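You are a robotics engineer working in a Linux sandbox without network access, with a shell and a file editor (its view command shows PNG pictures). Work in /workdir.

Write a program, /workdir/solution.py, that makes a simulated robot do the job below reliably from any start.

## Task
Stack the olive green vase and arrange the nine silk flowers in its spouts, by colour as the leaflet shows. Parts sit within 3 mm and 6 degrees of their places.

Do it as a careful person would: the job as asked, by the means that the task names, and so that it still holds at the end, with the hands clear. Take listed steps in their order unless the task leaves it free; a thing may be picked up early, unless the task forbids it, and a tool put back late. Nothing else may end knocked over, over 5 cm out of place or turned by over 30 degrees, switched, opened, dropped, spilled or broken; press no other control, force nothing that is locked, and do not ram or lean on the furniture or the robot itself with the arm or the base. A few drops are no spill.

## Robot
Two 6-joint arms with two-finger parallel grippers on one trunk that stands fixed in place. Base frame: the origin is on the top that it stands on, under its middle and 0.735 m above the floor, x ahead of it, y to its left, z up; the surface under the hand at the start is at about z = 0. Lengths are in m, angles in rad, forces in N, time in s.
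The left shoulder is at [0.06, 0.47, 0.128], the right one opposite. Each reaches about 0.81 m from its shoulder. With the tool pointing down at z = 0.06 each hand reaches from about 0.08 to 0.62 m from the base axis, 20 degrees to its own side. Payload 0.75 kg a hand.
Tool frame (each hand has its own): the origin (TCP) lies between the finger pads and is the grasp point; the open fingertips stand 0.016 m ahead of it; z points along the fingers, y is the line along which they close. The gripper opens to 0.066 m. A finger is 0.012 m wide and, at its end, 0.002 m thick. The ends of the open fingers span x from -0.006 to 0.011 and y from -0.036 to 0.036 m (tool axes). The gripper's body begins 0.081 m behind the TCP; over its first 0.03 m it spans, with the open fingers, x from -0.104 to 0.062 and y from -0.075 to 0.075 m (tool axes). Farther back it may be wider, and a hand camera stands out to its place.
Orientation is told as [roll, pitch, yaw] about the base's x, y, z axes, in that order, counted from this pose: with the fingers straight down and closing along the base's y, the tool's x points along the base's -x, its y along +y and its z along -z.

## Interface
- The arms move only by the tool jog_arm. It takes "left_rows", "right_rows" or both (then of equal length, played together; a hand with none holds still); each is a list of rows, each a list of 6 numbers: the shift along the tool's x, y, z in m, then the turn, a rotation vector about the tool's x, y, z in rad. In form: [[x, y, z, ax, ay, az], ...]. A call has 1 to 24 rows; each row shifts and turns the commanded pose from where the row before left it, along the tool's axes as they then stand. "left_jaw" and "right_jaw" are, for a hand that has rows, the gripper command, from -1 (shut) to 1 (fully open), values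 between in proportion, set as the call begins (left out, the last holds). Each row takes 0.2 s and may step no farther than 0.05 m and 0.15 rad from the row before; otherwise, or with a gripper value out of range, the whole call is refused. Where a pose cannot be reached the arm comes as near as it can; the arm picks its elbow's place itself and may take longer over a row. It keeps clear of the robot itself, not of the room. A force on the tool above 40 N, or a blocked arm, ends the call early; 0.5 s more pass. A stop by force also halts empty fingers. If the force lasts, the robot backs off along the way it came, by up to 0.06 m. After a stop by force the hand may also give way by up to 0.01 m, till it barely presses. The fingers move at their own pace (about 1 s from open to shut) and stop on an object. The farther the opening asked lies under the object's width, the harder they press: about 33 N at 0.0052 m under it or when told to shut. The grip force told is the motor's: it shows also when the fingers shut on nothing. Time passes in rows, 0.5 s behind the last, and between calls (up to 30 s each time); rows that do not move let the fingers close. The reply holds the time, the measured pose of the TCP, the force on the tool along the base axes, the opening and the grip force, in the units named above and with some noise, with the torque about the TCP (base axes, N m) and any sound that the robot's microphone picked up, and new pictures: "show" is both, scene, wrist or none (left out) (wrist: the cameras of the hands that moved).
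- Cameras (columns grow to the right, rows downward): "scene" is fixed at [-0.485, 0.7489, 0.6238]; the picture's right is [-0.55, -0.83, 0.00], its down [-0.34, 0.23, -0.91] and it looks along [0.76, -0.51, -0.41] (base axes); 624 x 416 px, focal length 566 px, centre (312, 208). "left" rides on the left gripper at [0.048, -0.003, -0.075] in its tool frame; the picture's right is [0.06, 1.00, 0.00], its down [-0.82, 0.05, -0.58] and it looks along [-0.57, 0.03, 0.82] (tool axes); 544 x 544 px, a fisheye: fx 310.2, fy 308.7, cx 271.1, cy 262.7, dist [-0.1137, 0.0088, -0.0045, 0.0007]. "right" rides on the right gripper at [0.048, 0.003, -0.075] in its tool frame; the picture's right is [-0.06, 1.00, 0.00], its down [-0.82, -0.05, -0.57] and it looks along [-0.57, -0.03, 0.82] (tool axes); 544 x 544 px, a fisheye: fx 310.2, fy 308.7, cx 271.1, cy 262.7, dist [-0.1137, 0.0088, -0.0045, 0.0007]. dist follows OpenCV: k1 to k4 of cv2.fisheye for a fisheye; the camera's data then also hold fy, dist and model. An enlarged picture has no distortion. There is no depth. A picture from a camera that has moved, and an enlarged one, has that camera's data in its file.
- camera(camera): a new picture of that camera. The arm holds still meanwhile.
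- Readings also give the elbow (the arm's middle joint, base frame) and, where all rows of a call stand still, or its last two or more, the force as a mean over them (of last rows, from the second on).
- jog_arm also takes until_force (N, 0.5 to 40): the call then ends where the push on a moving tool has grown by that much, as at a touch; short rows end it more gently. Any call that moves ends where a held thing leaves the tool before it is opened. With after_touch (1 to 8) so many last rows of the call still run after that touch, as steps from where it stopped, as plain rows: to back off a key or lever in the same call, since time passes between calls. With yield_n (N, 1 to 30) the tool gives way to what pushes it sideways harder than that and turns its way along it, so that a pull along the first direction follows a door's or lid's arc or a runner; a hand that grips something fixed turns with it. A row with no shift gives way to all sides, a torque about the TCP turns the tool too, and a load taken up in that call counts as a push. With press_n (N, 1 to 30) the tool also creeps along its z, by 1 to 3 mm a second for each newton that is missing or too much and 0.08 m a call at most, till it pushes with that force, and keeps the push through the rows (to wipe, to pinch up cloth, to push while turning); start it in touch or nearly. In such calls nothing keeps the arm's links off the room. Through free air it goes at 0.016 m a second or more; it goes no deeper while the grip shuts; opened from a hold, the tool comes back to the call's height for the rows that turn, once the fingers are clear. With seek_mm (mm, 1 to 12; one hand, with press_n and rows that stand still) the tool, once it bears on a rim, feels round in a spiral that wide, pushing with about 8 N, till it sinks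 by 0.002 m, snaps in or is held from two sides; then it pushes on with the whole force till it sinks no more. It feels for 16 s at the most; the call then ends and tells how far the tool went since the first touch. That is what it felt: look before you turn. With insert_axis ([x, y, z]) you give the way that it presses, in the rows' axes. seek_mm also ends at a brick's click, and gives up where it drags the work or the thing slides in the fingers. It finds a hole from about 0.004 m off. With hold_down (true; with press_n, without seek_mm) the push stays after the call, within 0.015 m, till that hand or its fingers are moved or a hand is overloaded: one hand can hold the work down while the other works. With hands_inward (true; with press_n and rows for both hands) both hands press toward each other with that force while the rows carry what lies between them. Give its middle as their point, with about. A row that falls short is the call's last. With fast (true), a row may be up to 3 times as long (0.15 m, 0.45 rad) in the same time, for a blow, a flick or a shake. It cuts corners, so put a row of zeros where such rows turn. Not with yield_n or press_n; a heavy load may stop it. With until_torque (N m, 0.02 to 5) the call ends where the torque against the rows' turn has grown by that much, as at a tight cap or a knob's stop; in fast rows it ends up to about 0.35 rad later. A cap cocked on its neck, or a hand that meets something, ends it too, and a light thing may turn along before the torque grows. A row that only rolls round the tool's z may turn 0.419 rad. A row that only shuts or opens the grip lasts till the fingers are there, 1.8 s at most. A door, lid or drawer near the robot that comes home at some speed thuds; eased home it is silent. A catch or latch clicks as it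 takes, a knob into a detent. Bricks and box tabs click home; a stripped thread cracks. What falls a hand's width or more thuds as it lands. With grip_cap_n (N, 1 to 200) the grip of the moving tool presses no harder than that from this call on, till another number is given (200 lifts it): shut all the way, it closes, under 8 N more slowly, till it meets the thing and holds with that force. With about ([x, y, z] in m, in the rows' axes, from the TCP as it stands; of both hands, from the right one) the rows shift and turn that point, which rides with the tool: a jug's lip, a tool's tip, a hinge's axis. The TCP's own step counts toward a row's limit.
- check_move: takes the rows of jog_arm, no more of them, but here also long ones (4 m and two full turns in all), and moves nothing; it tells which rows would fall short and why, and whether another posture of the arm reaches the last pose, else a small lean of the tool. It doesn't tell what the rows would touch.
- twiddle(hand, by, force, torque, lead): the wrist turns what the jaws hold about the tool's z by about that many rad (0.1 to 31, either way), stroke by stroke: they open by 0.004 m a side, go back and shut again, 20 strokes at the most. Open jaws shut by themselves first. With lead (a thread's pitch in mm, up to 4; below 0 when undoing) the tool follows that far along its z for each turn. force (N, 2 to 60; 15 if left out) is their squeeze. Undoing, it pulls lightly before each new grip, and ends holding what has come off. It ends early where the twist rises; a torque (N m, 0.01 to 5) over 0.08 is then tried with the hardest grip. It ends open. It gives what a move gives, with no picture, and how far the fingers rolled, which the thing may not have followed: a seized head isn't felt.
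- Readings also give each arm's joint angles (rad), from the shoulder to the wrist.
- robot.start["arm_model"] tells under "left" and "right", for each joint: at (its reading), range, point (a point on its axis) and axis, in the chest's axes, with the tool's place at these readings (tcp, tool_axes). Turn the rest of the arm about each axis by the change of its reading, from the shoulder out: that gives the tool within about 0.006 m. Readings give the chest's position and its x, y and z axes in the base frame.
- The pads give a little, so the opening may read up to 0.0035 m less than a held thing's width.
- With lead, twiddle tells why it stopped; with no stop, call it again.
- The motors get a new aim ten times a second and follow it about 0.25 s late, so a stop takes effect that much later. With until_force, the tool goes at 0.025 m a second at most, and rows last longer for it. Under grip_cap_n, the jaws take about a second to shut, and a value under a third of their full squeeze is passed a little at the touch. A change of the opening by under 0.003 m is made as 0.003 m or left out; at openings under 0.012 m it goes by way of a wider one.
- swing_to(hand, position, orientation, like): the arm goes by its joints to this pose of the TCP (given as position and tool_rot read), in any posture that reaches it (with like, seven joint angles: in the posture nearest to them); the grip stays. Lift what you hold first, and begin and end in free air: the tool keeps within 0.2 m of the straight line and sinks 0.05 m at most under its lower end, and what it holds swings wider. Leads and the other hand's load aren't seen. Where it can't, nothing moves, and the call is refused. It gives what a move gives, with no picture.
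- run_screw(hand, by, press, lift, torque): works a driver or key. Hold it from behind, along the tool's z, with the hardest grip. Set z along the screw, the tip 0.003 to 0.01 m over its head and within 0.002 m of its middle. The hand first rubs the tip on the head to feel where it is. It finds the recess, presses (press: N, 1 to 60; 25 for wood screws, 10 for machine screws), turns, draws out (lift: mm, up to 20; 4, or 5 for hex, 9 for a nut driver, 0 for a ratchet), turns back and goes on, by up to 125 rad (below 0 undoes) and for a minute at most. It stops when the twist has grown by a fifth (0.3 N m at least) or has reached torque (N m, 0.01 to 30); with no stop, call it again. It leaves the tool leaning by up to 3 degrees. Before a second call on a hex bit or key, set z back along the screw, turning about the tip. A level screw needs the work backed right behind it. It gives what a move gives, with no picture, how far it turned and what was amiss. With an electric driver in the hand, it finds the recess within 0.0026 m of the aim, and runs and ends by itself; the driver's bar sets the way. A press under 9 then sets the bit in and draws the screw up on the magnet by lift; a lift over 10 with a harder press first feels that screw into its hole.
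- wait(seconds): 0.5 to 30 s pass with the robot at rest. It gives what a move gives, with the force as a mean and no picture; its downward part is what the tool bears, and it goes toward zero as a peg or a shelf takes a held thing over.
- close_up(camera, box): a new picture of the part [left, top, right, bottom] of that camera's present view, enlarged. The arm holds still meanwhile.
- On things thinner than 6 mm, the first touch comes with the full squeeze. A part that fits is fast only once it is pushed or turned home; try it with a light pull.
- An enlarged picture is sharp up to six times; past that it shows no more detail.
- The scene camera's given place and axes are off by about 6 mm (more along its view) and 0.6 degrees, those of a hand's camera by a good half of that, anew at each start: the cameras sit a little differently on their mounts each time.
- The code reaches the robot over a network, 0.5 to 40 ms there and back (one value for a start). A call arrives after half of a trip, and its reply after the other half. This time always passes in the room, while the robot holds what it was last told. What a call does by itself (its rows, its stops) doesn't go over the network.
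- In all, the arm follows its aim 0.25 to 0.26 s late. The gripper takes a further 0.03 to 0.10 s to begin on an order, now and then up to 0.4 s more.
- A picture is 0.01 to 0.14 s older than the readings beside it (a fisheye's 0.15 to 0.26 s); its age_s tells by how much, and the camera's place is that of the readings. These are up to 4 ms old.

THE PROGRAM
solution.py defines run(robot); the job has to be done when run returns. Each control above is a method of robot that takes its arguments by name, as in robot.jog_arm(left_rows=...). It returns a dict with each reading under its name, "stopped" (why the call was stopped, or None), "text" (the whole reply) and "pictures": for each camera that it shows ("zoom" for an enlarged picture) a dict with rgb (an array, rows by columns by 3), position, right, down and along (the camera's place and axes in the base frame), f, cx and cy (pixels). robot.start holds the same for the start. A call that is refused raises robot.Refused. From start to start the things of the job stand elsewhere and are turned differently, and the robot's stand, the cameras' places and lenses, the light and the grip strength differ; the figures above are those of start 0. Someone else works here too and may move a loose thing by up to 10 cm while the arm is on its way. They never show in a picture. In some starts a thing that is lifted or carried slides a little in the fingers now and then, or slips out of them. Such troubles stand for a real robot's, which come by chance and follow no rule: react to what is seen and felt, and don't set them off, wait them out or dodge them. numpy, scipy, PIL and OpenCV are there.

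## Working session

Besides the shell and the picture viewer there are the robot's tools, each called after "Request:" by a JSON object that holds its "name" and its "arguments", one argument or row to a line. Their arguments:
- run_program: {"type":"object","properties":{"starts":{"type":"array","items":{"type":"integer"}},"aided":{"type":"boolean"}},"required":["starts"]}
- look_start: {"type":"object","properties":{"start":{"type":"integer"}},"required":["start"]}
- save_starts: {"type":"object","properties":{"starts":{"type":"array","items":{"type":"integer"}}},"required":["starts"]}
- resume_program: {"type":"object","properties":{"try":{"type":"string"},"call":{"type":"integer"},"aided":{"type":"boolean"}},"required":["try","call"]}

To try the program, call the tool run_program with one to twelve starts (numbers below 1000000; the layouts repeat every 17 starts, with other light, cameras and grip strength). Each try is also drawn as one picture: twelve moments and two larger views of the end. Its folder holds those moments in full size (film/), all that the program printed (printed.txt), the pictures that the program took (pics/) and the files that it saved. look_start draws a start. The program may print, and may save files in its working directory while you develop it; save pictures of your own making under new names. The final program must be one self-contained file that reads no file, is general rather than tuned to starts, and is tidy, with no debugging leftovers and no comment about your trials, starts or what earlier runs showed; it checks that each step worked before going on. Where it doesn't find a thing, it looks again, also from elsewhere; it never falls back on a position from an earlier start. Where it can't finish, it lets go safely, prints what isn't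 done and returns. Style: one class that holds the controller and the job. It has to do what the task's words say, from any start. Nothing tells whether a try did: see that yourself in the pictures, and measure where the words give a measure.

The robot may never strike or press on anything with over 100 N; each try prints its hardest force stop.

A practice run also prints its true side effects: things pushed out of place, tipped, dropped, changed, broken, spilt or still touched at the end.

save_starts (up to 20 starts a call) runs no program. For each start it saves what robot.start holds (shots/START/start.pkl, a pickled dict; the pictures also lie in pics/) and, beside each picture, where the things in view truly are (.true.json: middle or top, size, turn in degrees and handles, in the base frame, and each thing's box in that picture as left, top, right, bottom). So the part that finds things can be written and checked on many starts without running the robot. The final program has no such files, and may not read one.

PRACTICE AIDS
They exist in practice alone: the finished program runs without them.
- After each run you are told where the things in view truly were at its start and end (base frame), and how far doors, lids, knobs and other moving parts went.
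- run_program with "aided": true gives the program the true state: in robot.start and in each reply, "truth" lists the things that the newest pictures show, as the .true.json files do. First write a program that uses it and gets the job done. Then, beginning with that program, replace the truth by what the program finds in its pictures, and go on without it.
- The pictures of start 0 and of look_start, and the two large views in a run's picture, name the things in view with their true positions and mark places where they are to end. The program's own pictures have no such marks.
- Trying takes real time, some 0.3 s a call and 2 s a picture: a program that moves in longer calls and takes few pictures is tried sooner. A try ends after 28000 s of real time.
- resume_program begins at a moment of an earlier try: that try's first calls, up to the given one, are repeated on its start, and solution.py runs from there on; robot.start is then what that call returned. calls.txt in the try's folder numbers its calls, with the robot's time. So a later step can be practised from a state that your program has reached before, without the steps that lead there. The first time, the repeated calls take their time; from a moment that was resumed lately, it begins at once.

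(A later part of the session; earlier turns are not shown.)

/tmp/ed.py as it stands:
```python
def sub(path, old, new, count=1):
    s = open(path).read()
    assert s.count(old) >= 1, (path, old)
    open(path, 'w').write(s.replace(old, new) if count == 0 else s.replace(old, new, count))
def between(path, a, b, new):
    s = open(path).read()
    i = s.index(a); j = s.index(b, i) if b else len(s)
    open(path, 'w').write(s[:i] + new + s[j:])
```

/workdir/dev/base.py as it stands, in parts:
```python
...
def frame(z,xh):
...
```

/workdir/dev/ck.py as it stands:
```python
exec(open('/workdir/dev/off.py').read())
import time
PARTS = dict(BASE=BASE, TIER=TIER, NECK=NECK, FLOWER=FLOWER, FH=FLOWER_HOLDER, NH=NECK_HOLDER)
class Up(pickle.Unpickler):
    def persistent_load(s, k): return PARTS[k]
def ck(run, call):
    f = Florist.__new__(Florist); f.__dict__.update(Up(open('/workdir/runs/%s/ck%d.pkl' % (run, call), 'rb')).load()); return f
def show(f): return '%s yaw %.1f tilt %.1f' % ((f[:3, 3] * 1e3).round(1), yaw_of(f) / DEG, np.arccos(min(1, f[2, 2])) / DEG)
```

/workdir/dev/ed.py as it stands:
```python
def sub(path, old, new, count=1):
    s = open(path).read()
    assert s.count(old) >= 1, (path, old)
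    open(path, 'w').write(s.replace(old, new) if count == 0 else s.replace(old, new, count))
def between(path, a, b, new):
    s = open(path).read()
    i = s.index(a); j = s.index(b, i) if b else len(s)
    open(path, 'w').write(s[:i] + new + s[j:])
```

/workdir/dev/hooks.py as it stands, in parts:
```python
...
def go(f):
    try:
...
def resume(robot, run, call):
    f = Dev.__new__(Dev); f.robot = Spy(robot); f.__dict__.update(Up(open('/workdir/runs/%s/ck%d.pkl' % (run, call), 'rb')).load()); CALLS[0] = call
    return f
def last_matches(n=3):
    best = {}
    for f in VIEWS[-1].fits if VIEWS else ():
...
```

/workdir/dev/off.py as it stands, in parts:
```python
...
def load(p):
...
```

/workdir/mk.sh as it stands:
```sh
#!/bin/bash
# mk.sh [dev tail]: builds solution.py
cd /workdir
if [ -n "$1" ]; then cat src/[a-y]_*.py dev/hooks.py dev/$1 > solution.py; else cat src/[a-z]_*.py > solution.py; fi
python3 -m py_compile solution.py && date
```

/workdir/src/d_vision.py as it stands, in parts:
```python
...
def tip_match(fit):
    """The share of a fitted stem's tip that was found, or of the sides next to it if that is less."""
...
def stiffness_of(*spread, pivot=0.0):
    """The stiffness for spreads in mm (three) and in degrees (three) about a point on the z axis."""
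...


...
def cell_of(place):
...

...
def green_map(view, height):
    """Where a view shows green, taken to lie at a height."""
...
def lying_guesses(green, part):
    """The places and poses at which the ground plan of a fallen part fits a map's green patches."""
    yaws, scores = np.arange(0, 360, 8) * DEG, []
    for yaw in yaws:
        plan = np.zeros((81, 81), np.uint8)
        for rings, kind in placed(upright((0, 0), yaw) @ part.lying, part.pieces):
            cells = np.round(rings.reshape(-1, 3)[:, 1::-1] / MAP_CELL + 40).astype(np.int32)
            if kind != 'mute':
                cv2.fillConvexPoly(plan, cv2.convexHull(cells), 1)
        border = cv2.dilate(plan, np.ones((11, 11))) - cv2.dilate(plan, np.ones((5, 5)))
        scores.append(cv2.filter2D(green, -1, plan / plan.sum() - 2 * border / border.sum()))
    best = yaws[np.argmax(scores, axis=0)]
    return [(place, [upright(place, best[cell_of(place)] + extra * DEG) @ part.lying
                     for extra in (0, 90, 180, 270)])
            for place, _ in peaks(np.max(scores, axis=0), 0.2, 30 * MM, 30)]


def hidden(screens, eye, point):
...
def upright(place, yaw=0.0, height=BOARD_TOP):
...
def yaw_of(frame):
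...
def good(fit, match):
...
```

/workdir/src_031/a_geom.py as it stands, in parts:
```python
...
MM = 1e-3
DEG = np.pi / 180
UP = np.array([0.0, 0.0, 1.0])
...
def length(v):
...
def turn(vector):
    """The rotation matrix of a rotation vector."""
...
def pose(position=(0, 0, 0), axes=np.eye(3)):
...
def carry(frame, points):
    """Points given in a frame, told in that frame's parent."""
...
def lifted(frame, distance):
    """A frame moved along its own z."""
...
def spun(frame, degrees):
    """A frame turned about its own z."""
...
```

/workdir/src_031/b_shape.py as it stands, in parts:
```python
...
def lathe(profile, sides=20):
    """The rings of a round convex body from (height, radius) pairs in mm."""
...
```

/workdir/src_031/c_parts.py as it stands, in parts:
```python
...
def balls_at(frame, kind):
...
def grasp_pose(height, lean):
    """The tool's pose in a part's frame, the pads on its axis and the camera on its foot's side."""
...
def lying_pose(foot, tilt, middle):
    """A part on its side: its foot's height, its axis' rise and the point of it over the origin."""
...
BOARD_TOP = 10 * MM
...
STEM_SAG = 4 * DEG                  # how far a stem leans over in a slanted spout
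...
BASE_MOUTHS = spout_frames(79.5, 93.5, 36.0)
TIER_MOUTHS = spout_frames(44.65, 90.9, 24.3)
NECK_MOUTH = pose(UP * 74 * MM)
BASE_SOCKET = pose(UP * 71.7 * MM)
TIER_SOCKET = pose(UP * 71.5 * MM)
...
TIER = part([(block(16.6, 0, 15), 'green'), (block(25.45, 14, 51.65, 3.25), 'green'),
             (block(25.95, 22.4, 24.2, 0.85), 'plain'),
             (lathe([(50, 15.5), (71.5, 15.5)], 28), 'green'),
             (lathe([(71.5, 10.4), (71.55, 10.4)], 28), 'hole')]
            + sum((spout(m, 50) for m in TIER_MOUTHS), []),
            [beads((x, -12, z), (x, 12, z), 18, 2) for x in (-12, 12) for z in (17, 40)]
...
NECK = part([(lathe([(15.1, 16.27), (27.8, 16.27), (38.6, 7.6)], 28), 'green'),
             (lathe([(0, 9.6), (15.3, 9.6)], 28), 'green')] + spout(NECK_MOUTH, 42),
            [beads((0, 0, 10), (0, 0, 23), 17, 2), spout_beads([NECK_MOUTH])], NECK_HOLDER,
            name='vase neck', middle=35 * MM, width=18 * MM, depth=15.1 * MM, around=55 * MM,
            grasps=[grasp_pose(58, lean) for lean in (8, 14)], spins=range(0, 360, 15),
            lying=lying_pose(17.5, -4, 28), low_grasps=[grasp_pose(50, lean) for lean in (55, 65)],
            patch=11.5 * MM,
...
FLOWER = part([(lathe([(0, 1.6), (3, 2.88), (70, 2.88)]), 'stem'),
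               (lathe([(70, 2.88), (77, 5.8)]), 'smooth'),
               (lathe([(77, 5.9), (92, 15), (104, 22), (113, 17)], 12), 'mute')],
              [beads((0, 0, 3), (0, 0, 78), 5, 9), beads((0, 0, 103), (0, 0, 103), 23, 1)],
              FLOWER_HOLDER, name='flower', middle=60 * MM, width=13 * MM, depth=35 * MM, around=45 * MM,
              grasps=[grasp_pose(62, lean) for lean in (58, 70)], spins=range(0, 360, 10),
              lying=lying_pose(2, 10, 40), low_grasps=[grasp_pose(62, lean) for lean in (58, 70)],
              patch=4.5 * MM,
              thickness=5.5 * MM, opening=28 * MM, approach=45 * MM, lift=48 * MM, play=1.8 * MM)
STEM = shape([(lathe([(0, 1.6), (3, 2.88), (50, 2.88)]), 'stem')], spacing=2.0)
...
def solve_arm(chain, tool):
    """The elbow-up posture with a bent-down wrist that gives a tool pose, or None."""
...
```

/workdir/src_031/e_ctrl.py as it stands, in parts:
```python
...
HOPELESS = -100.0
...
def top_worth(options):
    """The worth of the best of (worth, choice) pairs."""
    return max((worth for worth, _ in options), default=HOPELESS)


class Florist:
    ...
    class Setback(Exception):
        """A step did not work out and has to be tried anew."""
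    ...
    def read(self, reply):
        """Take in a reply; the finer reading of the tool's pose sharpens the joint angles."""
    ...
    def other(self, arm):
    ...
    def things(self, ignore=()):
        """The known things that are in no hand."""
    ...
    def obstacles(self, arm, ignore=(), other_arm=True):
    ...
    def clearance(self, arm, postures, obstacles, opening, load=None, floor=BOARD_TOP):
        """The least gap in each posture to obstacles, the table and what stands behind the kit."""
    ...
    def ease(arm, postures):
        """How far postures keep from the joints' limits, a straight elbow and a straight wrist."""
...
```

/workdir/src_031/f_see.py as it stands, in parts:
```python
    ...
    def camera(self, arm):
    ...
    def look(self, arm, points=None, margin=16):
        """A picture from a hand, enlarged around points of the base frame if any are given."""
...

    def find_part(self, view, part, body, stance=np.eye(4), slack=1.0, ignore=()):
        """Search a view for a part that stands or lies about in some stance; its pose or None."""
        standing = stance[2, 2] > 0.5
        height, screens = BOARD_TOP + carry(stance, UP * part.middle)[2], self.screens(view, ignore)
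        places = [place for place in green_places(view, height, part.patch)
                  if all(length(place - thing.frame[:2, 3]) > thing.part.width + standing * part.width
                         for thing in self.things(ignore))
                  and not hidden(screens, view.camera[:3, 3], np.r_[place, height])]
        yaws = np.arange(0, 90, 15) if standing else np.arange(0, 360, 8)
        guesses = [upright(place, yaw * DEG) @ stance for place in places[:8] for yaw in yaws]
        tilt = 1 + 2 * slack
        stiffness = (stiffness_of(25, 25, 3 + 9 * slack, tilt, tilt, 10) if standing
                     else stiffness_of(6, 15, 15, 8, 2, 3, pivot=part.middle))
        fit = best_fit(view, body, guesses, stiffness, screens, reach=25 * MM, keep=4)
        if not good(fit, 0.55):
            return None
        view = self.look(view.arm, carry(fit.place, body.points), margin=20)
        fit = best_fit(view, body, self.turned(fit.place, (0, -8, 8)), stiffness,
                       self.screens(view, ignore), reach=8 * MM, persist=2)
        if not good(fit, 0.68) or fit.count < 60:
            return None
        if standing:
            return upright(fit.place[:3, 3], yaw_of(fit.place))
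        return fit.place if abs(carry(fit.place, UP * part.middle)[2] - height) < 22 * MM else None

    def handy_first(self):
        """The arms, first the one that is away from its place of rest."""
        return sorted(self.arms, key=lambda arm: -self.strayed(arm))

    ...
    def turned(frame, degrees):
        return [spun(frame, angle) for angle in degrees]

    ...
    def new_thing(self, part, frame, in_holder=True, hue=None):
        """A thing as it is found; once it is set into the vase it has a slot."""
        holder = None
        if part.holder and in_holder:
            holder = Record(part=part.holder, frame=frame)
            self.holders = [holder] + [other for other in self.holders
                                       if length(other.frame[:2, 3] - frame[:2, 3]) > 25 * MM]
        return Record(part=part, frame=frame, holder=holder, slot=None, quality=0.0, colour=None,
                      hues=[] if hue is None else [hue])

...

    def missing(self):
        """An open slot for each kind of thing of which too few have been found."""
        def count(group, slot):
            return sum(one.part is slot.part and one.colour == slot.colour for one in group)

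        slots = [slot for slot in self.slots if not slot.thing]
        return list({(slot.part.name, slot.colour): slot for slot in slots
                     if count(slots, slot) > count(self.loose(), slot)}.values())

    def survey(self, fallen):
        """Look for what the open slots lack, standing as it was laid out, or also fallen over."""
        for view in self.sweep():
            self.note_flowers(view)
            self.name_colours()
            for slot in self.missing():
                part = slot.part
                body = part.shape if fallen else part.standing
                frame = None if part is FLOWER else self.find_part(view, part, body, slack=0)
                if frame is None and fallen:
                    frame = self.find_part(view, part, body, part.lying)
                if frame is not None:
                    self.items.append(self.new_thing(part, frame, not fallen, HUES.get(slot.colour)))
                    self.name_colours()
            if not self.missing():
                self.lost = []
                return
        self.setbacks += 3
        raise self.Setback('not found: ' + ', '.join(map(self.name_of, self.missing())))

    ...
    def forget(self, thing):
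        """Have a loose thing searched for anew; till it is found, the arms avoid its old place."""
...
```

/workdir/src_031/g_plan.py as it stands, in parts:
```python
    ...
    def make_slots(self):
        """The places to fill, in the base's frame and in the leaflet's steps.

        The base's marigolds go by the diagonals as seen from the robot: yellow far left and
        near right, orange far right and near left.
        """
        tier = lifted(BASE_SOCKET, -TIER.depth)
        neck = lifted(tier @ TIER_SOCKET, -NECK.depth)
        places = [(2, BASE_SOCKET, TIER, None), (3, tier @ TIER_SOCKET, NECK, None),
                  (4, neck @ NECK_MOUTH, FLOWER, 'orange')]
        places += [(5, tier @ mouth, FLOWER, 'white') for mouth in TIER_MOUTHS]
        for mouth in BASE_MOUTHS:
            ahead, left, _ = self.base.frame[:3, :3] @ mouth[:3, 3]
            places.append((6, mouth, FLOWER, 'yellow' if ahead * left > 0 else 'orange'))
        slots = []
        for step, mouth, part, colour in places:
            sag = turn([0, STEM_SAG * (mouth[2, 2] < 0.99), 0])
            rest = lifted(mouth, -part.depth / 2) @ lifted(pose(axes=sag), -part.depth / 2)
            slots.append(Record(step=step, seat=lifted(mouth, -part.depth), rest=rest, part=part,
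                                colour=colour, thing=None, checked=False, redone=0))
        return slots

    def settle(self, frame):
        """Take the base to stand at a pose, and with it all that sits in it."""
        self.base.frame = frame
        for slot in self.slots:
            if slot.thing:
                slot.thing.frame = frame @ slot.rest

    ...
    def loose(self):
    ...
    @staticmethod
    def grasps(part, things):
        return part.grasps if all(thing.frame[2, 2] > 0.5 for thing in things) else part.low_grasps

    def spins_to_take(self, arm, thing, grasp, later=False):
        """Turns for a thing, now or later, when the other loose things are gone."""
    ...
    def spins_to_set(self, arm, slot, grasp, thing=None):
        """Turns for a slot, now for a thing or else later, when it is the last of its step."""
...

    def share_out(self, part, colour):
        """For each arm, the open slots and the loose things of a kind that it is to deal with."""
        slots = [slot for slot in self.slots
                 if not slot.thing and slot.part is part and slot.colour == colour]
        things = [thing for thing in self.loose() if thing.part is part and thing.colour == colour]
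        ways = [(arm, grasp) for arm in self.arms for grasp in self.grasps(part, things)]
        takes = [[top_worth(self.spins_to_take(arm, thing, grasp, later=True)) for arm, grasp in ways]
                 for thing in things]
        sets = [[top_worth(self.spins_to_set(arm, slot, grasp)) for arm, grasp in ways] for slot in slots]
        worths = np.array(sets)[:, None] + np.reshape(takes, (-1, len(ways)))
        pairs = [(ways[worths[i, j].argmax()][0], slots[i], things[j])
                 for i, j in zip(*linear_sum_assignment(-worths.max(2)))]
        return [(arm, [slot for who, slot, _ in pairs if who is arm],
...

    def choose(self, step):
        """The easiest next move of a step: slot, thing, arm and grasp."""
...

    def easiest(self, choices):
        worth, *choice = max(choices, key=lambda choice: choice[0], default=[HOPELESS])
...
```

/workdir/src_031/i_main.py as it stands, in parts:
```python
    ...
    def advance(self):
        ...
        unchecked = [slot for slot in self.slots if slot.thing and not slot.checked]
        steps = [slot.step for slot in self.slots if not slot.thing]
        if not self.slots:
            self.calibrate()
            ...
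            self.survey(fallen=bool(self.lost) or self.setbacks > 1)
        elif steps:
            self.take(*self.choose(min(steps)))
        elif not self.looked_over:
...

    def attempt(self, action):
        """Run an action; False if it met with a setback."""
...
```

View /tmp/m.png

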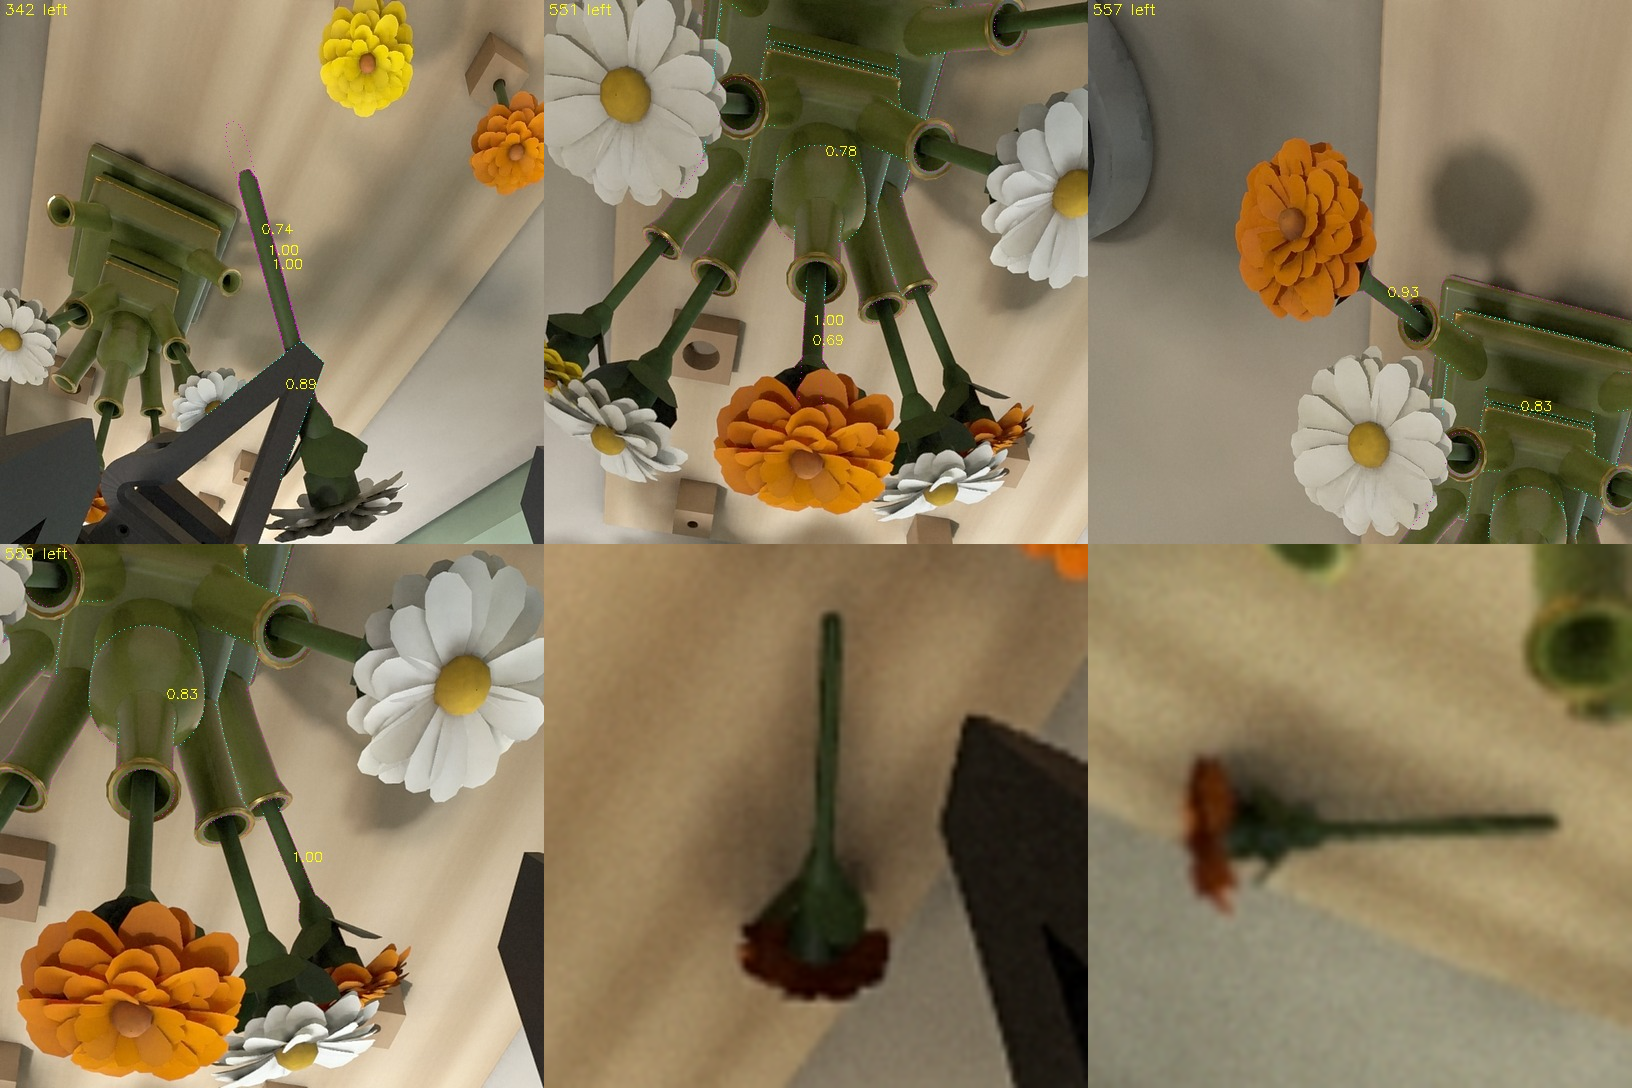

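```bash
cd /workdir && python3 - <<'E'
exec(open('/workdir/dev/ed.py').read())
sub('src/c_parts.py', """               (lathe([(70, 2.88), (77, 5.8)]), 'smooth'),
""", """               (lathe([(70, 2.88), (77, 5.8)]), 'smooth'), (lathe([(78, 5), (88, 10), (100, 8)], 8), 'green'),
""")
sub('src/c_parts.py', "lying=lying_pose(2, 10, 40)", "lying=lying_pose(2.7, 10, 50)")
sub('src/c_parts.py', "              patch=4.5 * MM,\n", "")
between('src/f_see.py', '    def find_part(', '    def handy_first(', '''    def find_part(self, view, part, body, lying=False, slack=1.0, ignore=()):
        """Search a view for a part that stands or lies about; its pose or None."""
        height = BOARD_TOP + (carry(part.lying, UP * part.middle)[2] if lying else part.middle)
        screens, green = self.screens(view, ignore), green_map(view, height)
        patches = [poses for place, poses in (lying_guesses if lying else standing_guesses)(green, part)
                   if all(length(place - thing.frame[:2, 3]) > thing.part.width + (not lying) * part.width
                          for thing in self.things(ignore))
                   and not hidden(screens, view.camera[:3, 3], np.r_[place, height])]
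        tilt = 1 + 2 * slack
        stiffness = (stiffness_of(6, 15, 15, 8, 2, 3, pivot=part.middle) if lying
                     else stiffness_of(25, 25, 3 + 9 * slack, tilt, tilt, 10))
        fit = best_fit(view, body, sum(patches[:8], []), stiffness, screens,
                       reach=(12 if lying else 25) * MM, keep=4)
        if not good(fit, 0.55):
            return None
        view = self.look(view.arm, carry(fit.place, body.points), margin=20)
        fit = best_fit(view, body, self.turned(fit.place, (0, -8, 8)), stiffness,
                       self.screens(view, ignore), reach=8 * MM, persist=2)
        if not good(fit, 0.68) or fit.count < 60:
            return None
        if not lying:
            return upright(fit.place[:3, 3], yaw_of(fit.place))
        return fit.place if abs(carry(fit.place, UP * part.middle)[2] - height) < 22 * MM else None

''')
sub('src/f_see.py', "self.find_part(view, part, body, part.lying)", "self.find_part(view, part, body, lying=True)")
sub('src/f_see.py', '''        return [spun(frame, angle) for angle in degrees]''', '''        """A frame turned about the vertical by each of some angles."""
        return [pose(frame[:3, 3], turn(UP * angle * DEG) @ frame[:3, :3]) for angle in degrees]''')
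E
cat > dev/p17.py <<'E'
exec(open('/workdir/dev/ck.py').read())
np.set_printoptions(precision=1)
class Stop(Exception): pass
for run, part, tru, lo in (('030_start38', FLOWER, (.435, .093), 201), ('030_start36', NECK, (.368, -.092), 116)):
  f = ck(run, lo)
  for a in f.arms:
      if a.load: f.forget(a.load.thing); a.load = None
  for p in sorted(glob.glob('runs/%s/v/*.pkl' % run)):
    if int(p[-8:-4]) < lo: continue
    v = load(p)
    if v.lens.dist is None: continue
    v.arm = f.arms[v.d['arm'] == 'right']
    got = []
    _bf = best_fit
    def bf(*a, **k):
        r = _bf(*a, **k); got.append(r); raise Stop
    best_fit = bf
    t = time.time()
    try: f.find_part(v, part, part.shape, lying=True)
    except Stop: pass
    best_fit = _bf
    r = got[0]
    if r and r.count: print(v.name, '%.1fs' % (time.time() - t), '%.2f/%d' % (r.match, r.count), carry(r.place, UP * part.middle) * 1e3, round(np.arctan2(*r.place[1::-1, 2]) / DEG), 'rise %.0f' % (np.arcsin(r.place[2, 2]) / DEG), 'OK' if length(carry(r.place, UP * part.middle)[:2] - tru) < .02 else '')
E
python3 dev/p17.py
```

```text
0206 0.7s 1.00/25 [435.4  94.4  22. ] -51 rise 10 OK
0208 0.7s 0.56/16 [532.6 401.5  23.5] 73 rise 10 
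0211 0.7s 0.79/19 [414.6 106.3  22.6] 141 rise 10 
0213 0.7s 0.17/12 [338.3 143.6  23.3] 174 rise 10 
0215 0.7s 0.71/17 [407.6 105.1  23.1] 149 rise 10 
0217 0.6s 1.00/13 [374.4 134.3  24.6] 151 rise 10 
0219 0.7s 0.79/19 [427.2  97.4  23.1] -44 rise 10 OK
0223 0.7s 0.75/16 [444.7  84.7  23.1] -50 rise 10 OK
0225 0.7s 0.95/19 [438.5  88.6  21.6] -51 rise 10 OK
0227 0.7s 0.54/13 [555.1 384.4  23. ] 47 rise 10 
0229 0.7s 0.60/20 [441.4  89.8  22.9] -43 rise 10 OK
0232 0.7s 1.00/27 [434.9  91.8  22. ] -51 rise 10 OK
0234 0.7s 1.00/26 [433.3  91.2  22.9] -51 rise 10 OK
0237 0.7s 0.59/17 [568.4 492.7  23.1] 28 rise 10 
0240 0.7s 0.29/14 [462.6  37.7  23. ] 6 rise 10 
0243 0.7s 0.61/18 [391.8 125.8  23.4] 142 rise 10 
0245 0.7s 0.85/26 [409.5 113.2  23.3] 141 rise 10 
0248 0.6s 0.17/12 [362.5   7.6  23.3] 136 rise 10 
0120 0.6s 0.94/36 [363.1 -93.   24.8] 49 rise -4 OK
0124 0.6s 0.91/33 [363.1 -92.2  24.7] 49 rise -4 OK
0128 0.7s 0.74/23 [363.6 -94.4  25. ] 55 rise -4 OK
0138 0.6s 0.47/17 [532.7 459.8  25.3] 32 rise -4 
0148 0.6s 0.83/23 [363.5 -95.5  24.7] 55 rise -4 OK
0158 0.6s 0.83/23 [363.8 -95.1  24.7] 55 rise -4 OK
```

```bash
cd /workdir && python3 - <<'E'
exec(open('/workdir/dev/ed.py').read())
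sub('src/d_vision.py', """    return [(place, [upright(place, best[cell_of(place)] + extra * DEG) @ part.lying
                     for extra in (0, 90, 180, 270)])
""", """    return [(place, [upright(place, best[cell_of(place)]) @ part.lying])
""")
sub('src/f_see.py', "        if not good(fit, 0.68) or fit.count < 60:", "        if not good(fit, 0.68) or fit.count < 60 or (part is FLOWER and tip_match(fit) < 0.5):")
E
python3 dev/p17.py
```

```text
0206 0.6s 1.00/25 [435.4  94.4  22. ] -51 rise 10 OK
0208 0.6s 0.58/19 [544.6 358.8  23. ] 40 rise 10 
0211 0.5s 0.78/18 [424.9  97.8  23.1] -44 rise 10 OK
0213 0.5s 0.06/16 [200.1 159.8  23. ] 40 rise 10 
0215 0.6s 0.53/15 [421.3  96.2  23.1] -33 rise 10 OK
0217 0.5s 0.69/13 [414.5 103.7  23.3] -42 rise 10 
0219 0.6s 0.79/19 [427.2  97.4  23.1] -44 rise 10 OK
0223 0.6s 0.75/16 [444.7  84.7  23.1] -50 rise 10 OK
0225 0.6s 0.95/19 [438.5  88.6  21.6] -51 rise 10 OK
0227 0.6s 0.54/13 [555.1 384.4  23. ] 47 rise 10 
0229 0.6s 0.60/20 [441.4  89.8  22.9] -43 rise 10 OK
0232 0.6s 1.00/27 [434.9  91.8  22. ] -51 rise 10 OK
0234 0.6s 1.00/26 [433.3  91.2  22.9] -51 rise 10 OK
0237 0.6s 0.50/12 [517.3 465.3  23.1] -152 rise 10 
0240 0.6s 0.29/14 [420.9  69.4  22.6] 23 rise 10 
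0243 0.5s 0.54/13 [404.5 113.1  23.2] -41 rise 10 
0245 0.6s 0.61/23 [422.9 102.   23.1] -44 rise 10 OK
0248 0.5s 0.17/12 [362.5   7.6  23.3] 136 rise 10 
0120 0.5s 0.94/36 [363.1 -93.   24.8] 49 rise -4 OK
0124 0.6s 0.91/33 [363.1 -92.2  24.7] 49 rise -4 OK
0128 0.6s 0.74/23 [363.6 -94.4  25. ] 55 rise -4 OK
0138 0.6s 0.47/17 [532.7 459.8  25.3] 32 rise -4 
0148 0.6s 0.83/23 [363.5 -95.5  24.7] 55 rise -4 OK
0158 0.6s 0.83/23 [363.8 -95.1  24.7] 55 rise -4 OK
```

```bash
cd /workdir && ls runs/031_start36/ck*; cat > dev/p18.py <<'E'
exec(open('/workdir/dev/ck.py').read())
rng = np.random.default_rng(1)
LEANS = (45, 58, 70, 80, 90, 100)
for call, part, height in ((95, NECK, 50), (133, FLOWER, 62), (267, FLOWER, 62), (447, FLOWER, 62)):
    f = ck('031_start36', call)
    step = min(s.step for s in f.slots if not s.thing)
    slot, thing, arm, grasp = f.choose(step)
    slots = [s for s in f.slots if not s.thing and s.step == step and s.colour == thing.colour]
    sets = {(a.name, l): max(top_worth(f.spins_to_set(a, s, grasp_pose(height, l), thing)) for s in slots) for a in f.arms for l in LEANS}
    print(step, len(slots), {k: round(float(v), 1) for k, v in sets.items()})
    home = thing.frame[:2, 3].copy(); thing.holder = None
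    rows = []
    while len(rows) < 40:
        c = home if len(rows) % 2 else home + (f.base.frame[:2, 3] - home) * rng.uniform(0, 1)
        thing.frame = upright(c + rng.normal(size=2) * 0.045, rng.uniform(0, 6.28)) @ part.lying
        ob = f.obstacles(arm, [thing], False); b = balls_at(thing.frame, part)
        if (length(b[:, None, :3] - ob[:, :3]) - b[:, 3:] - ob[:, 3]).min() < -3 * MM: continue
        rows.append([[top_worth(f.spins_to_take(a, thing, grasp_pose(height, l))) > -50 for l in LEANS] for a in f.arms])
    rows = np.array(rows); ok = np.array([[sets[a.name, l] > -50 for l in LEANS] for a in f.arms])
    print('  take', rows.any(1).mean(0).round(2).tolist(), 'any', rows.any((1, 2)).mean(), 'both', (rows & ok).any(1).mean(0).round(2).tolist(), 'any', (rows & ok).any((1, 2)).mean())
E
python3 dev/p18.py
```

```text
runs/031_start36/ck133.pkl
runs/031_start36/ck178.pkl
runs/031_start36/ck222.pkl
runs/031_start36/ck267.pkl
runs/031_start36/ck310.pkl
runs/031_start36/ck355.pkl
runs/031_start36/ck403.pkl
runs/031_start36/ck447.pkl
runs/031_start36/ck490.pkl
runs/031_start36/ck55.pkl
runs/031_start36/ck95.pkl
3 1 {('left', 45): 0.1, ('left', 58): 0.0, ('left', 70): -0.1, ('left', 80): -0.2, ('left', 90): -100.0, ('left', 100): -100.0, ('right', 45): 0.3, ('right', 58): -0.0, ('right', 70): -0.2, ('right', 80): -0.5, ('right', 90): -100.0, ('right', 100): -100.0}
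  take [0.0, 0.15, 0.22, 0.2, 0.32, 0.28] any 0.375 both [0.0, 0.15, 0.22, 0.2, 0.0, 0.0] any 0.225
4 1 {('left', 45): 0.9, ('left', 58): 0.7, ('left', 70): 0.6, ('left', 80): 0.6, ('left', 90): 0.6, ('left', 100): 0.1, ('right', 45): 0.8, ('right', 58): 0.7, ('right', 70): 0.6, ('right', 80): 0.6, ('right', 90): 0.6, ('right', 100): 0.5}
  take [0.1, 0.1, 0.15, 0.25, 0.32, 0.32] any 0.475 both [0.1, 0.1, 0.15, 0.25, 0.32, 0.32] any 0.475
5 2 {('left', 45): 0.6, ('left', 58): 0.6, ('left', 70): 0.3, ('left', 80): -2.6, ('left', 90): -100.0, ('left', 100): -100.0, ('right', 45): 0.6, ('right', 58): 0.5, ('right', 70): 0.3, ('right', 80): 0.1, ('right', 90): -0.4, ('right', 100): -0.8}
  take [0.3, 0.48, 0.5, 0.6, 0.57, 0.62] any 0.8 both [0.3, 0.48, 0.5, 0.6, 0.0, 0.02] any 0.7
6 1 {('left', 45): -100.0, ('left', 58): -1.1, ('left', 70): -100.0, ('left', 80): -100.0, ('left', 90): -100.0, ('left', 100): -100.0, ('right', 45): -0.3, ('right', 58): -0.6, ('right', 70): -100.0, ('right', 80): -100.0, ('right', 90): -100.0, ('right', 100): -100.0}
  take [0.25, 0.42, 0.48, 0.55, 0.5, 0.5] any 0.775 both [0.25, 0.42, 0.0, 0.0, 0.0, 0.0] any 0.45
```

```bash
cd /workdir && python3 - <<'E'
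exec(open('/workdir/dev/ed.py').read())
sub('src/c_parts.py', "low_grasps=[grasp_pose(50, lean) for lean in (55, 65)]", "low_grasps=[grasp_pose(50, lean) for lean in (58, 70, 80)]")
sub('src/c_parts.py', "low_grasps=[grasp_pose(62, lean) for lean in (58, 70)]", "low_grasps=[grasp_pose(62, lean) for lean in (58, 70, 80, 90)]")
E
cat > dev/t8.py <<'E'
class Halting(Dev):
    def take(self, slot, *a):
        if slot.step == self.last_step: raise KeyboardInterrupt
        super().take(slot, *a)
def run(robot):
    import glob
    for run_, call, last in (('030_start36', 116, 4), ('030_start38', 201, 5)):
        f = resume(robot, run_, call)
        if np.abs(np.array(robot.start['left_joint angles']) - f.arms[0].readings).max() < 0.01: break
    f.__class__ = Halting; f.last_step = last; f.setbacks = 1
    f.attempt(f.back_off)
    go(f)
E
./mk.sh t8.py
```

```text
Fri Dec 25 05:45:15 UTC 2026
```

Request:
{"name": "resume_program", "arguments": {
  "try": "030_start38",
  "call": 201,
  "aided": true
}}

```text
start 38: the program ran to its end; ended at 325 s after 6 calls; force stops 0; side effects: none; picture: runs/032_start38/film.png
truly, at the start (base frame, m): vase tier middle [0.186, 0.137, 0.057], turned -78.0 degrees; vase neck middle [0.254, -0.206, 0.047], turned -78.0 degrees; silk marigold middle [0.344, 0.309, 0.067], turned -78.0 degrees; silk marigold middle [0.362, -0.229, 0.067], turned -78.0 degrees; silk marigold middle [0.292, -0.336, 0.067], turned -78.0 degrees; silk marigold middle [0.281, 0.198, 0.067], turned -78.0 degrees; silk daisy middle [0.458, -0.301, 0.067], turned -78.0 degrees; silk daisy middle [0.158, 0.269, 0.067], turned -78.0 degrees; silk daisy middle [0.251, 0.289, 0.067], turned -78.0 degrees; silk daisy middle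 [0.458, -0.205, 0.067], turned -78.0 degrees; silk marigold middle [0.373, 0.218, 0.067], turned -78.0 degrees; spouted vase middle [0.252, -0.028, 0.059], turned -78.0 degrees; flower kit board middle [0.335, -0.01, 0.02], turned -78.0 degrees; leaflet middle [0.549, 0.514, 0.133], turned -82.0 degrees
truly, at the end (base frame, m): vase tier middle [0.253, -0.028, 0.115], turned -78.0 degrees; vase neck middle [0.253, -0.028, 0.161], turned -37.0 degrees; silk marigold middle [0.435, 0.093, 0.023], turned -106.0 degrees; silk marigold middle [0.362, -0.229, 0.067], turned -78.0 degrees; silk marigold middle [0.292, -0.336, 0.067], turned -78.0 degrees; silk marigold middle [0.281, 0.198, 0.067], turned -78.0 degrees; silk daisy middle [0.458, -0.301, 0.067], turned -78.0 degrees; silk daisy middle [0.158, 0.269, 0.067], turned -78.0 degrees; silk daisy middle [0.251, 0.289, 0.067], turned -78.0 degrees; silk daisy middle [0.458, -0.205, 0.067], turned -78.0 degrees; silk marigold middle [0.373, 0.218, 0.067], turned -78.0 degrees; spouted vase middle [0.252, -0.028, 0.059], turned -78.0 degrees; flower kit board middle [0.335, -0.01, 0.02], turned -78.0 degrees; colour fan deck middle [0.25, -0.625, 0.009], turned -4.0 degrees
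Setback: no hand can get at the next part
Setback: no hand can get at the next part
Setback: no hand can get at the next part
```

Request:
{"name": "resume_program", "arguments": {
  "try": "030_start36",
  "call": 116,
  "aided": true
}}

```text
start 36: the program ran to its end; ended at 284 s after 60 calls; force stops 0; side effects: none; picture: runs/033_start36/film.png
truly, at the start (base frame, m): vase tier middle [0.186, 0.137, 0.057], turned -78.0 degrees; vase neck middle [0.254, -0.206, 0.047], turned -78.0 degrees; silk marigold middle [0.344, 0.309, 0.067], turned -78.0 degrees; silk marigold middle [0.362, -0.229, 0.067], turned -78.0 degrees; silk marigold middle [0.292, -0.336, 0.067], turned -78.0 degrees; silk marigold middle [0.281, 0.198, 0.067], turned -78.0 degrees; silk daisy middle [0.458, -0.301, 0.067], turned -78.0 degrees; silk daisy middle [0.158, 0.269, 0.067], turned -78.0 degrees; silk daisy middle [0.251, 0.289, 0.067], turned -78.0 degrees; silk daisy middle [0.458, -0.205, 0.067], turned -78.0 degrees; silk marigold middle [0.373, 0.218, 0.067], turned -78.0 degrees; spouted vase middle [0.252, -0.028, 0.059], turned -78.0 degrees; flower kit board middle [0.335, -0.01, 0.02], turned -78.0 degrees
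truly, at the end (base frame, m): vase tier middle [0.253, -0.028, 0.115], turned -78.0 degrees; vase neck middle [0.253, -0.029, 0.161], turned 27.0 degrees; silk marigold middle [0.344, 0.309, 0.067], turned -78.0 degrees; silk marigold middle [0.362, -0.229, 0.067], turned -78.0 degrees; silk marigold middle [0.292, -0.336, 0.067], turned -78.0 degrees; silk marigold middle [0.281, 0.198, 0.067], turned -78.0 degrees; silk daisy middle [0.458, -0.301, 0.067], turned -78.0 degrees; silk daisy middle [0.158, 0.269, 0.067], turned -78.0 degrees; silk daisy middle [0.251, 0.289, 0.067], turned -78.0 degrees; silk daisy middle [0.458, -0.205, 0.067], turned -78.0 degrees; silk marigold middle [0.373, 0.218, 0.067], turned -78.0 degrees; spouted vase middle [0.252, -0.028, 0.059], turned -78.0 degrees; flower kit board middle [0.335, -0.01, 0.02], turned -78.0 degrees; leaflet middle [0.587, 0.489, 0.133], turned -95.0 degrees
```

```bash
cd /workdir && cut -c1-200 runs/032_start38/log.txt; cut -c1-200 runs/033_start36/log.txt; ls runs/032_start38/*.pkl; cat > dev/p19.py <<'E'
exec(open('/workdir/dev/ck.py').read())
np.set_printoptions(precision=2)
f = ck('032_start38', 207)
t = [t for t in f.loose() if t.frame[2, 2] < .5][0]
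print(t.colour, t.frame[:3, 3], t.frame[:3, 2])
for a in f.arms:
    ob = f.obstacles(a, [t], False)
    for lean in (58, 70, 80, 90, 100, 110):
      for flip in (0, 180):
        out = []
        for spin in (-20, -10, 0, 10, 20):
            tool = spun(t.frame, spin) @ spun(grasp_pose(62, lean), flip)
            q = solve_arm(a.chain, tool)
            out.append('   none   ' if q is None else 'e%.2f g%4.0f' % (f.ease(a, q), 1e3 * f.clearance(a, [q], ob, FLOWER.opening)[0]))
        print(a.name, lean, flip, out, q)
E
python3 dev/p19.py
```

```text
 207  230s   FIND flower [396.9 141.2  12.6] yaw -48.2 tilt 79.7 0.99/96
 207  230s SURVEY True wh[245, 290] or[369, 220] ye[276, 201] wh[458, -295] wh[455, -199] ye[358, -226] or[293, -332] wh[152, 269] or[397, 141]
 207  231s SETBACK no hand can get at the next part 
 207  232s SETBACK no hand can get at the next part 
 207  234s SETBACK no hand can get at the next part 
 207  235s SETBACK no hand can get at the next part 
 207  235s HALT
 121  159s   FIND vase neck False 0.36/148
 122  161s   FIND vase neck False 0.62/205
 125  169s   FIND vase neck False 0.48/113
 126  171s   FIND vase neck False 0.62/151
 130  182s   FIND vase neck [ 342.6 -125.1   24.2] yaw -124.5 tilt 93.8 0.74/130
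 130  182s SURVEY True or[370, 215] or[341, 308] ye[277, 197] wh[455, -202] wh[455, -299] ye[357, -230] or[288, -338] wh[248, 287] wh[158, 266] ne[343, -125]
 130  182s CHOSE 3 right None slot [  0.    0.  114.1] thing [ 342.6 -125.1   24.2]
 134  192s   LOCATE [ 340.8 -120.1   28.7] yaw -117.5 tilt 94.2 0.80/168 neck [368, -92, 25] z[-4, 53] y-35 t99
 137  195s   LOCATE [ 341.  -120.3   29. ] yaw -121.5 tilt 94.6 0.77/220 neck [368, -92, 25] z[-4, 53] y-35 t99
 141  198s   LOCATE [ 341.2 -120.2   29.9] yaw -131.6 tilt 95.2 0.77/226 neck [368, -92, 25] z[-4, 53] y-35 t99
 152  222s   SHOWN neck [392, 91, 251] z[212, 290] y-78 t58 [357.8  98.2 230. ] yaw 64.5 tilt 55.0
 153  225s   EXAMINED pad [-0.   0.   0.4] lean 80.5 side 0.4 -> pad [-0.9  0.1  1.2] lean 84.8 side -1.3 0.73/270
 158  240s   LOAD pad [-0.9  0.1  1.2] lean 84.8 side -1.3 -> pad [-0.8  0.1  1.6] lean 84.9 side -1.1 0.75/267 o14.9
 159  243s   SIGHT [ 1.6  1.9 42.6] yaw -0.4 tilt 0.1 0.86/230 neck [251, -30, 204] z[166, 241] y26 t1
 162  248s   SIGHT [ 0.2 -0.3 19.5] yaw -0.3 tilt 0.2 0.77/286 neck [253, -29, 181] z[143, 218] y26 t1
 170  256s   LOWERED True [ 0.9 -1.   0.1] err [0. 0. 0.] F [0.9, -0.1, 8.1]
 176  261s   CHECK 3 right 0.3 0.94/326 0.86/22 neck [253, -29, 161] z[124, 198] y27 t0
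 176  262s HALT
runs/032_start38/ck207.pkl
runs/032_start38/sends.pkl
runs/032_start38/truths.pkl
orange [0.4  0.14 0.01] [ 0.62 -0.76  0.18]
left 58 0 ['   none   ', '   none   ', '   none   ', '   none   ', '   none   '] None
left 58 180 ['   none   ', '   none   ', '   none   ', '   none   ', '   none   '] None
left 70 0 ['e0.13 g -53', 'e0.19 g -40', 'e0.22 g -25', 'e0.23 g  -9', 'e0.21 g  -1'] [ 0.91  0.91  0.83 -0.33  1.6   0.14]
left 70 180 ['e0.10 g -53', 'e0.01 g -40', 'e-0.10 g -25', 'e-0.16 g  -9', 'e-0.05 g  -2'] [ 0.91  0.91  0.83 -0.33  1.6  -3.  ]
left 80 0 ['e0.32 g -47', 'e0.37 g -33', 'e0.39 g -18', 'e0.39 g  -1', 'e0.38 g  -1'] [ 0.92  0.74  1.13 -0.37  1.3   0.2 ]
left 80 180 ['e0.17 g -47', 'e0.05 g -33', 'e-0.09 g -18', 'e-0.14 g  -1', 'e0.01 g  -1'] [ 0.92  0.74  1.13 -0.37  1.3  -2.94]
left 90 0 ['e0.45 g -40', 'e0.49 g -26', 'e0.52 g -10', 'e0.52 g   1', 'e0.50 g  -1'] [ 0.93  0.62  1.37 -0.43  1.03  0.27]
left 90 180 ['e0.25 g -40', 'e0.10 g -26', 'e-0.07 g -10', 'e-0.11 g   3', 'e0.08 g   0'] [ 0.93  0.62  1.37 -0.43  1.03 -2.87]
left 100 0 ['e0.55 g -33', 'e0.49 g -19', 'e0.43 g  -3', 'e0.42 g   2', 'e0.47 g  -1'] [ 0.93  0.53  1.57 -0.54  0.77  0.38]
left 100 180 ['e0.38 g -33', 'e0.20 g -30', 'e-0.04 g -18', 'e-0.06 g  -1', 'e0.19 g   2'] [ 0.93  0.53  1.57 -0.54  0.77 -2.76]
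left 110 0 ['e0.38 g -25', 'e0.24 g -12', 'e0.15 g   4', 'e0.14 g   2', 'e0.23 g  -0'] [ 0.92  0.46  1.74 -0.76  0.53  0.59]
left 110 180 ['e0.38 g -28', 'e0.24 g -18', 'e0.04 g -11', 'e0.03 g   1', 'e0.22 g   3'] [ 0.92  0.46  1.74 -0.76  0.52 -2.55]
right 58 0 ['   none   ', '   none   ', '   none   ', '   none   ', 'e-0.14 g  -3'] [0.88 1.14 0.41 0.34 1.21 1.58]
right 58 180 ['   none   ', '   none   ', '   none   ', '   none   ', 'e-0.14 g  -3'] [ 0.88  1.14  0.41  0.34  1.21 -1.56]
right 70 0 ['   none   ', '   none   ', '   none   ', '   none   ', '   none   '] None
right 70 180 ['   none   ', '   none   ', '   none   ', '   none   ', '   none   '] None
right 80 0 ['   none   ', '   none   ', '   none   ', '   none   ', '   none   '] None
right 80 180 ['   none   ', '   none   ', '   none   ', '   none   ', '   none   '] None
right 90 0 ['   none   ', '   none   ', '   none   ', '   none   ', '   none   '] None
right 90 180 ['   none   ', '   none   ', '   none   ', '   none   ', '   none   '] None
right 100 0 ['   none   ', '   none   ', '   none   ', '   none   ', '   none   '] None
right 100 180 ['   none   ', '   none   ', '   none   ', '   none   ', '   none   '] None
right 110 0 ['   none   ', '   none   ', '   none   ', '   none   ', '   none   '] None
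right 110 180 ['   none   ', '   none   ', '   none   ', '   none   ', '   none   '] None
```

```bash
cd /workdir && python3 - <<'E'
exec(open('/workdir/dev/ed.py').read())
between('src/g_plan.py', '    def share_out(', '    def easiest(', '''    def of_kind(self, part, colour):
        """The open slots and the loose things of a kind."""
        slots = [slot for slot in self.slots if not slot.thing]
        return [[one for one in group if one.part is part and one.colour == colour]
                for group in (slots, self.loose())]

    def share_out(self, slots, things):
        """Pair slots with things, and note in both which arm had best deal with them."""
        ways = [(arm, grasp) for arm in self.arms for grasp in self.grasps(things)]
        takes = [[top_worth(self.spins_to_take(arm, thing, grasp, later=True)) for arm, grasp in ways]
                 for thing in things]
        sets = [[top_worth(self.spins_to_set(arm, slot, grasp)) for arm, grasp in ways] for slot in slots]
        worths = np.array(sets)[:, None] + takes
        for i, j in zip(*linear_sum_assignment(-worths.max(2))):
            slots[i].arm = things[j].arm = ways[worths[i, j].argmax()][0]

    def moves(self, step, slots, things):
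        """(worth, slot, thing, arm, grasp) for a step; to depart from the sharing out costs worth."""
        self.share_out(slots, things)
        for arm, grasp in itertools.product(self.arms, self.grasps(things)):
            worths = [top_worth(self.spins_to_take(arm, thing, grasp)) - 10 * (thing.arm is not arm)
                      for thing in things]
            thing = things[int(np.argmax(worths))]
            for slot in slots:
                if slot.step == step and max(worths) > HOPELESS / 2:
                    worth = top_worth(self.spins_to_set(arm, slot, grasp, thing)) - 10 * (slot.arm is not arm)
                    yield max(worths) + worth, slot, thing, arm, grasp

    def choose(self):
        """The easiest move of the next step, or while that is blocked, of the last that can be done."""
        slots = [slot for slot in self.slots if not slot.thing
                 and all(other.thing for other in self.slots if other.step == slot.after)]
        steps = sorted({slot.step for slot in slots})
        for step in steps[:1] + steps[:0:-1]:
            kinds = {slot.colour: slot.part for slot in slots if slot.step == step}
            moves = [move for colour, part in kinds.items()
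                     for move in self.moves(step, *self.of_kind(part, colour))]
            if top_worth(moves) > HOPELESS / 2:
                break
        return self.easiest(moves)

''')
between('src/g_plan.py', '    def easiest(', None, '''    def easiest(self, moves):
        if top_worth(moves) < HOPELESS / 2:
            raise self.Setback('no hand can get at the next part')
        return max(moves, key=lambda move: move[0])[1:]
''')
sub('src/g_plan.py', '''    def grasps(part, things):
        return part.grasps if all(''', '''    def grasps(things):
        part = things[0].part
        return part.grasps if all(''')
sub('src/e_ctrl.py', '''    """The worth of the best of (worth, choice) pairs."""
    return max((worth for worth, _ in options), default=HOPELESS)''', '''    """The worth of the best of some options, each a tuple that begins with its worth."""
    return max((option[0] for option in options), default=HOPELESS)''')
between('src/g_plan.py', "        places = [(2, BASE_SOCKET", "    def settle(", '''        places = [(2, 1, BASE_SOCKET, TIER, None), (3, 2, tier @ TIER_SOCKET, NECK, None),
                  (4, 3, neck @ NECK_MOUTH, FLOWER, 'orange')]
        places += [(5, 2, tier @ mouth, FLOWER, 'white') for mouth in TIER_MOUTHS]
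        for mouth in BASE_MOUTHS:
            ahead, left, _ = self.base.frame[:3, :3] @ mouth[:3, 3]
            places.append((6, 1, mouth, FLOWER, 'yellow' if ahead * left > 0 else 'orange'))
        slots = []
        for step, after, mouth, part, colour in places:
            sag = turn([0, STEM_SAG * (mouth[2, 2] < 0.99), 0])
            rest = lifted(mouth, -part.depth / 2) @ lifted(pose(axes=sag), -part.depth / 2)
            slots.append(Record(step=step, after=after, seat=lifted(mouth, -part.depth), rest=rest,
                                part=part, colour=colour, thing=None, arm=None, checked=False, redone=0))
        return slots

''')
sub('src/f_see.py', "slot=None, quality=0.0, colour=None,\n                      hues", "slot=None, arm=None, quality=0.0,\n                      colour=None, hues")
between('src/f_see.py', "    def missing(", "    def survey(", '''    def missing(self):
        """An open slot for each kind of thing of which too few have been found."""
        kinds = {(slot.part.name, slot.colour): self.of_kind(slot.part, slot.colour) for slot in self.slots}
        return [slots[0] for slots, things in kinds.values() if len(slots) > len(things)]

''')
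sub('src/i_main.py', "        steps = [slot.step for slot in self.slots if not slot.thing]\n", "")
sub('src/i_main.py', """        elif steps:
            self.take(*self.choose(min(steps)))""", """        elif not all(slot.thing for slot in self.slots):
            self.take(*self.choose())""")
# old checkpoints
sub('dev/hooks.py', "    return f\ndef last_matches", "    upgrade(f); return f\ndef upgrade(f):\n    for s in f.slots: s.after = {2: 1, 3: 2, 4: 3, 5: 2, 6: 1}[s.step]; s.arm = None\n    for t in f.items: t.arm = None\ndef last_matches")
sub('dev/ck.py', ".load()); return f", ".load())\n    for s in f.slots: s.after = {2: 1, 3: 2, 4: 3, 5: 2, 6: 1}[s.step]; s.arm = None\n    for t in f.items: t.arm = None\n    return f")
E
cat > dev/p20.py <<'E'
exec(open('/workdir/dev/ck.py').read())
def play(f):
    while not all(s.thing for s in f.slots):
        t = time.time()
        try: slot, thing, arm, grasp = f.choose()
        except f.Setback as e: print(e); break
        print(slot.step, arm.name, slot.colour, slot.seat[:3, 3] * 1e3, thing.frame[:3, 3] * 1e3, 'lean %.0f' % (np.arccos(-grasp[2, 2]) / DEG), '%.1fs' % (time.time() - t))
        slot.thing, thing.slot, thing.holder = thing, slot, None; f.settle(f.base.frame)
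play(ck('031_start36', 55)); print(); play(ck('032_start38', 207))
E
python3 dev/p20.py
```

```text
2 left None [ 0.   0.  57.7] [185.1 135.2  10. ] lean 10 0.0s
3 right None [  0.    0.  114.1] [ 249.8 -199.7   10. ] lean 14 0.2s
4 left orange [  0.    0.  153.1] [341.8 305.4  10. ] lean 58 0.9s
5 right white [ 21.4 -21.4 116.7] [ 455.4 -300.3   10. ] lean 58 1.4s
5 left white [-21.4  21.4 116.7] [248.9 286.1  10. ] lean 58 1.0s
5 left white [ 21.4  21.4 116.7] [157.4 266.9  10. ] lean 58 0.7s
5 right white [-21.4 -21.4 116.7] [ 454.  -205.4   10. ] lean 58 0.3s
6 left yellow [41.7 41.7 65.2] [277.6 195.8  10. ] lean 58 1.4s
6 left orange [-41.7  41.7  65.2] [370.7 217.2  10. ] lean 58 1.0s
6 right yellow [-41.7 -41.7  65.2] [ 358.2 -230.2   10. ] lean 58 0.6s
6 right orange [ 41.7 -41.7  65.2] [ 288.1 -336.7   10. ] lean 58 0.3s

4 right orange [  0.    0.  153.1] [ 292.6 -331.6   10. ] lean 58 1.5s
5 right white [ 21.4 -21.4 116.7] [ 457.6 -295.5   10. ] lean 58 1.4s
5 left white [-21.4  21.4 116.7] [152.4 268.8  10. ] lean 58 1.1s
5 left white [ 21.4  21.4 116.7] [245.  290.4  10. ] lean 58 0.7s
5 right white [-21.4 -21.4 116.7] [ 455.5 -199.3   10. ] lean 58 0.3s
6 left yellow [41.7 41.7 65.2] [276.1 200.6  10. ] lean 58 1.7s
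6 left orange [-41.7  41.7  65.2] [368.6 220.5  10. ] lean 58 1.4s
6 right yellow [-41.7 -41.7  65.2] [ 358.5 -226.3   10. ] lean 58 0.7s
no hand can get at the next part
```

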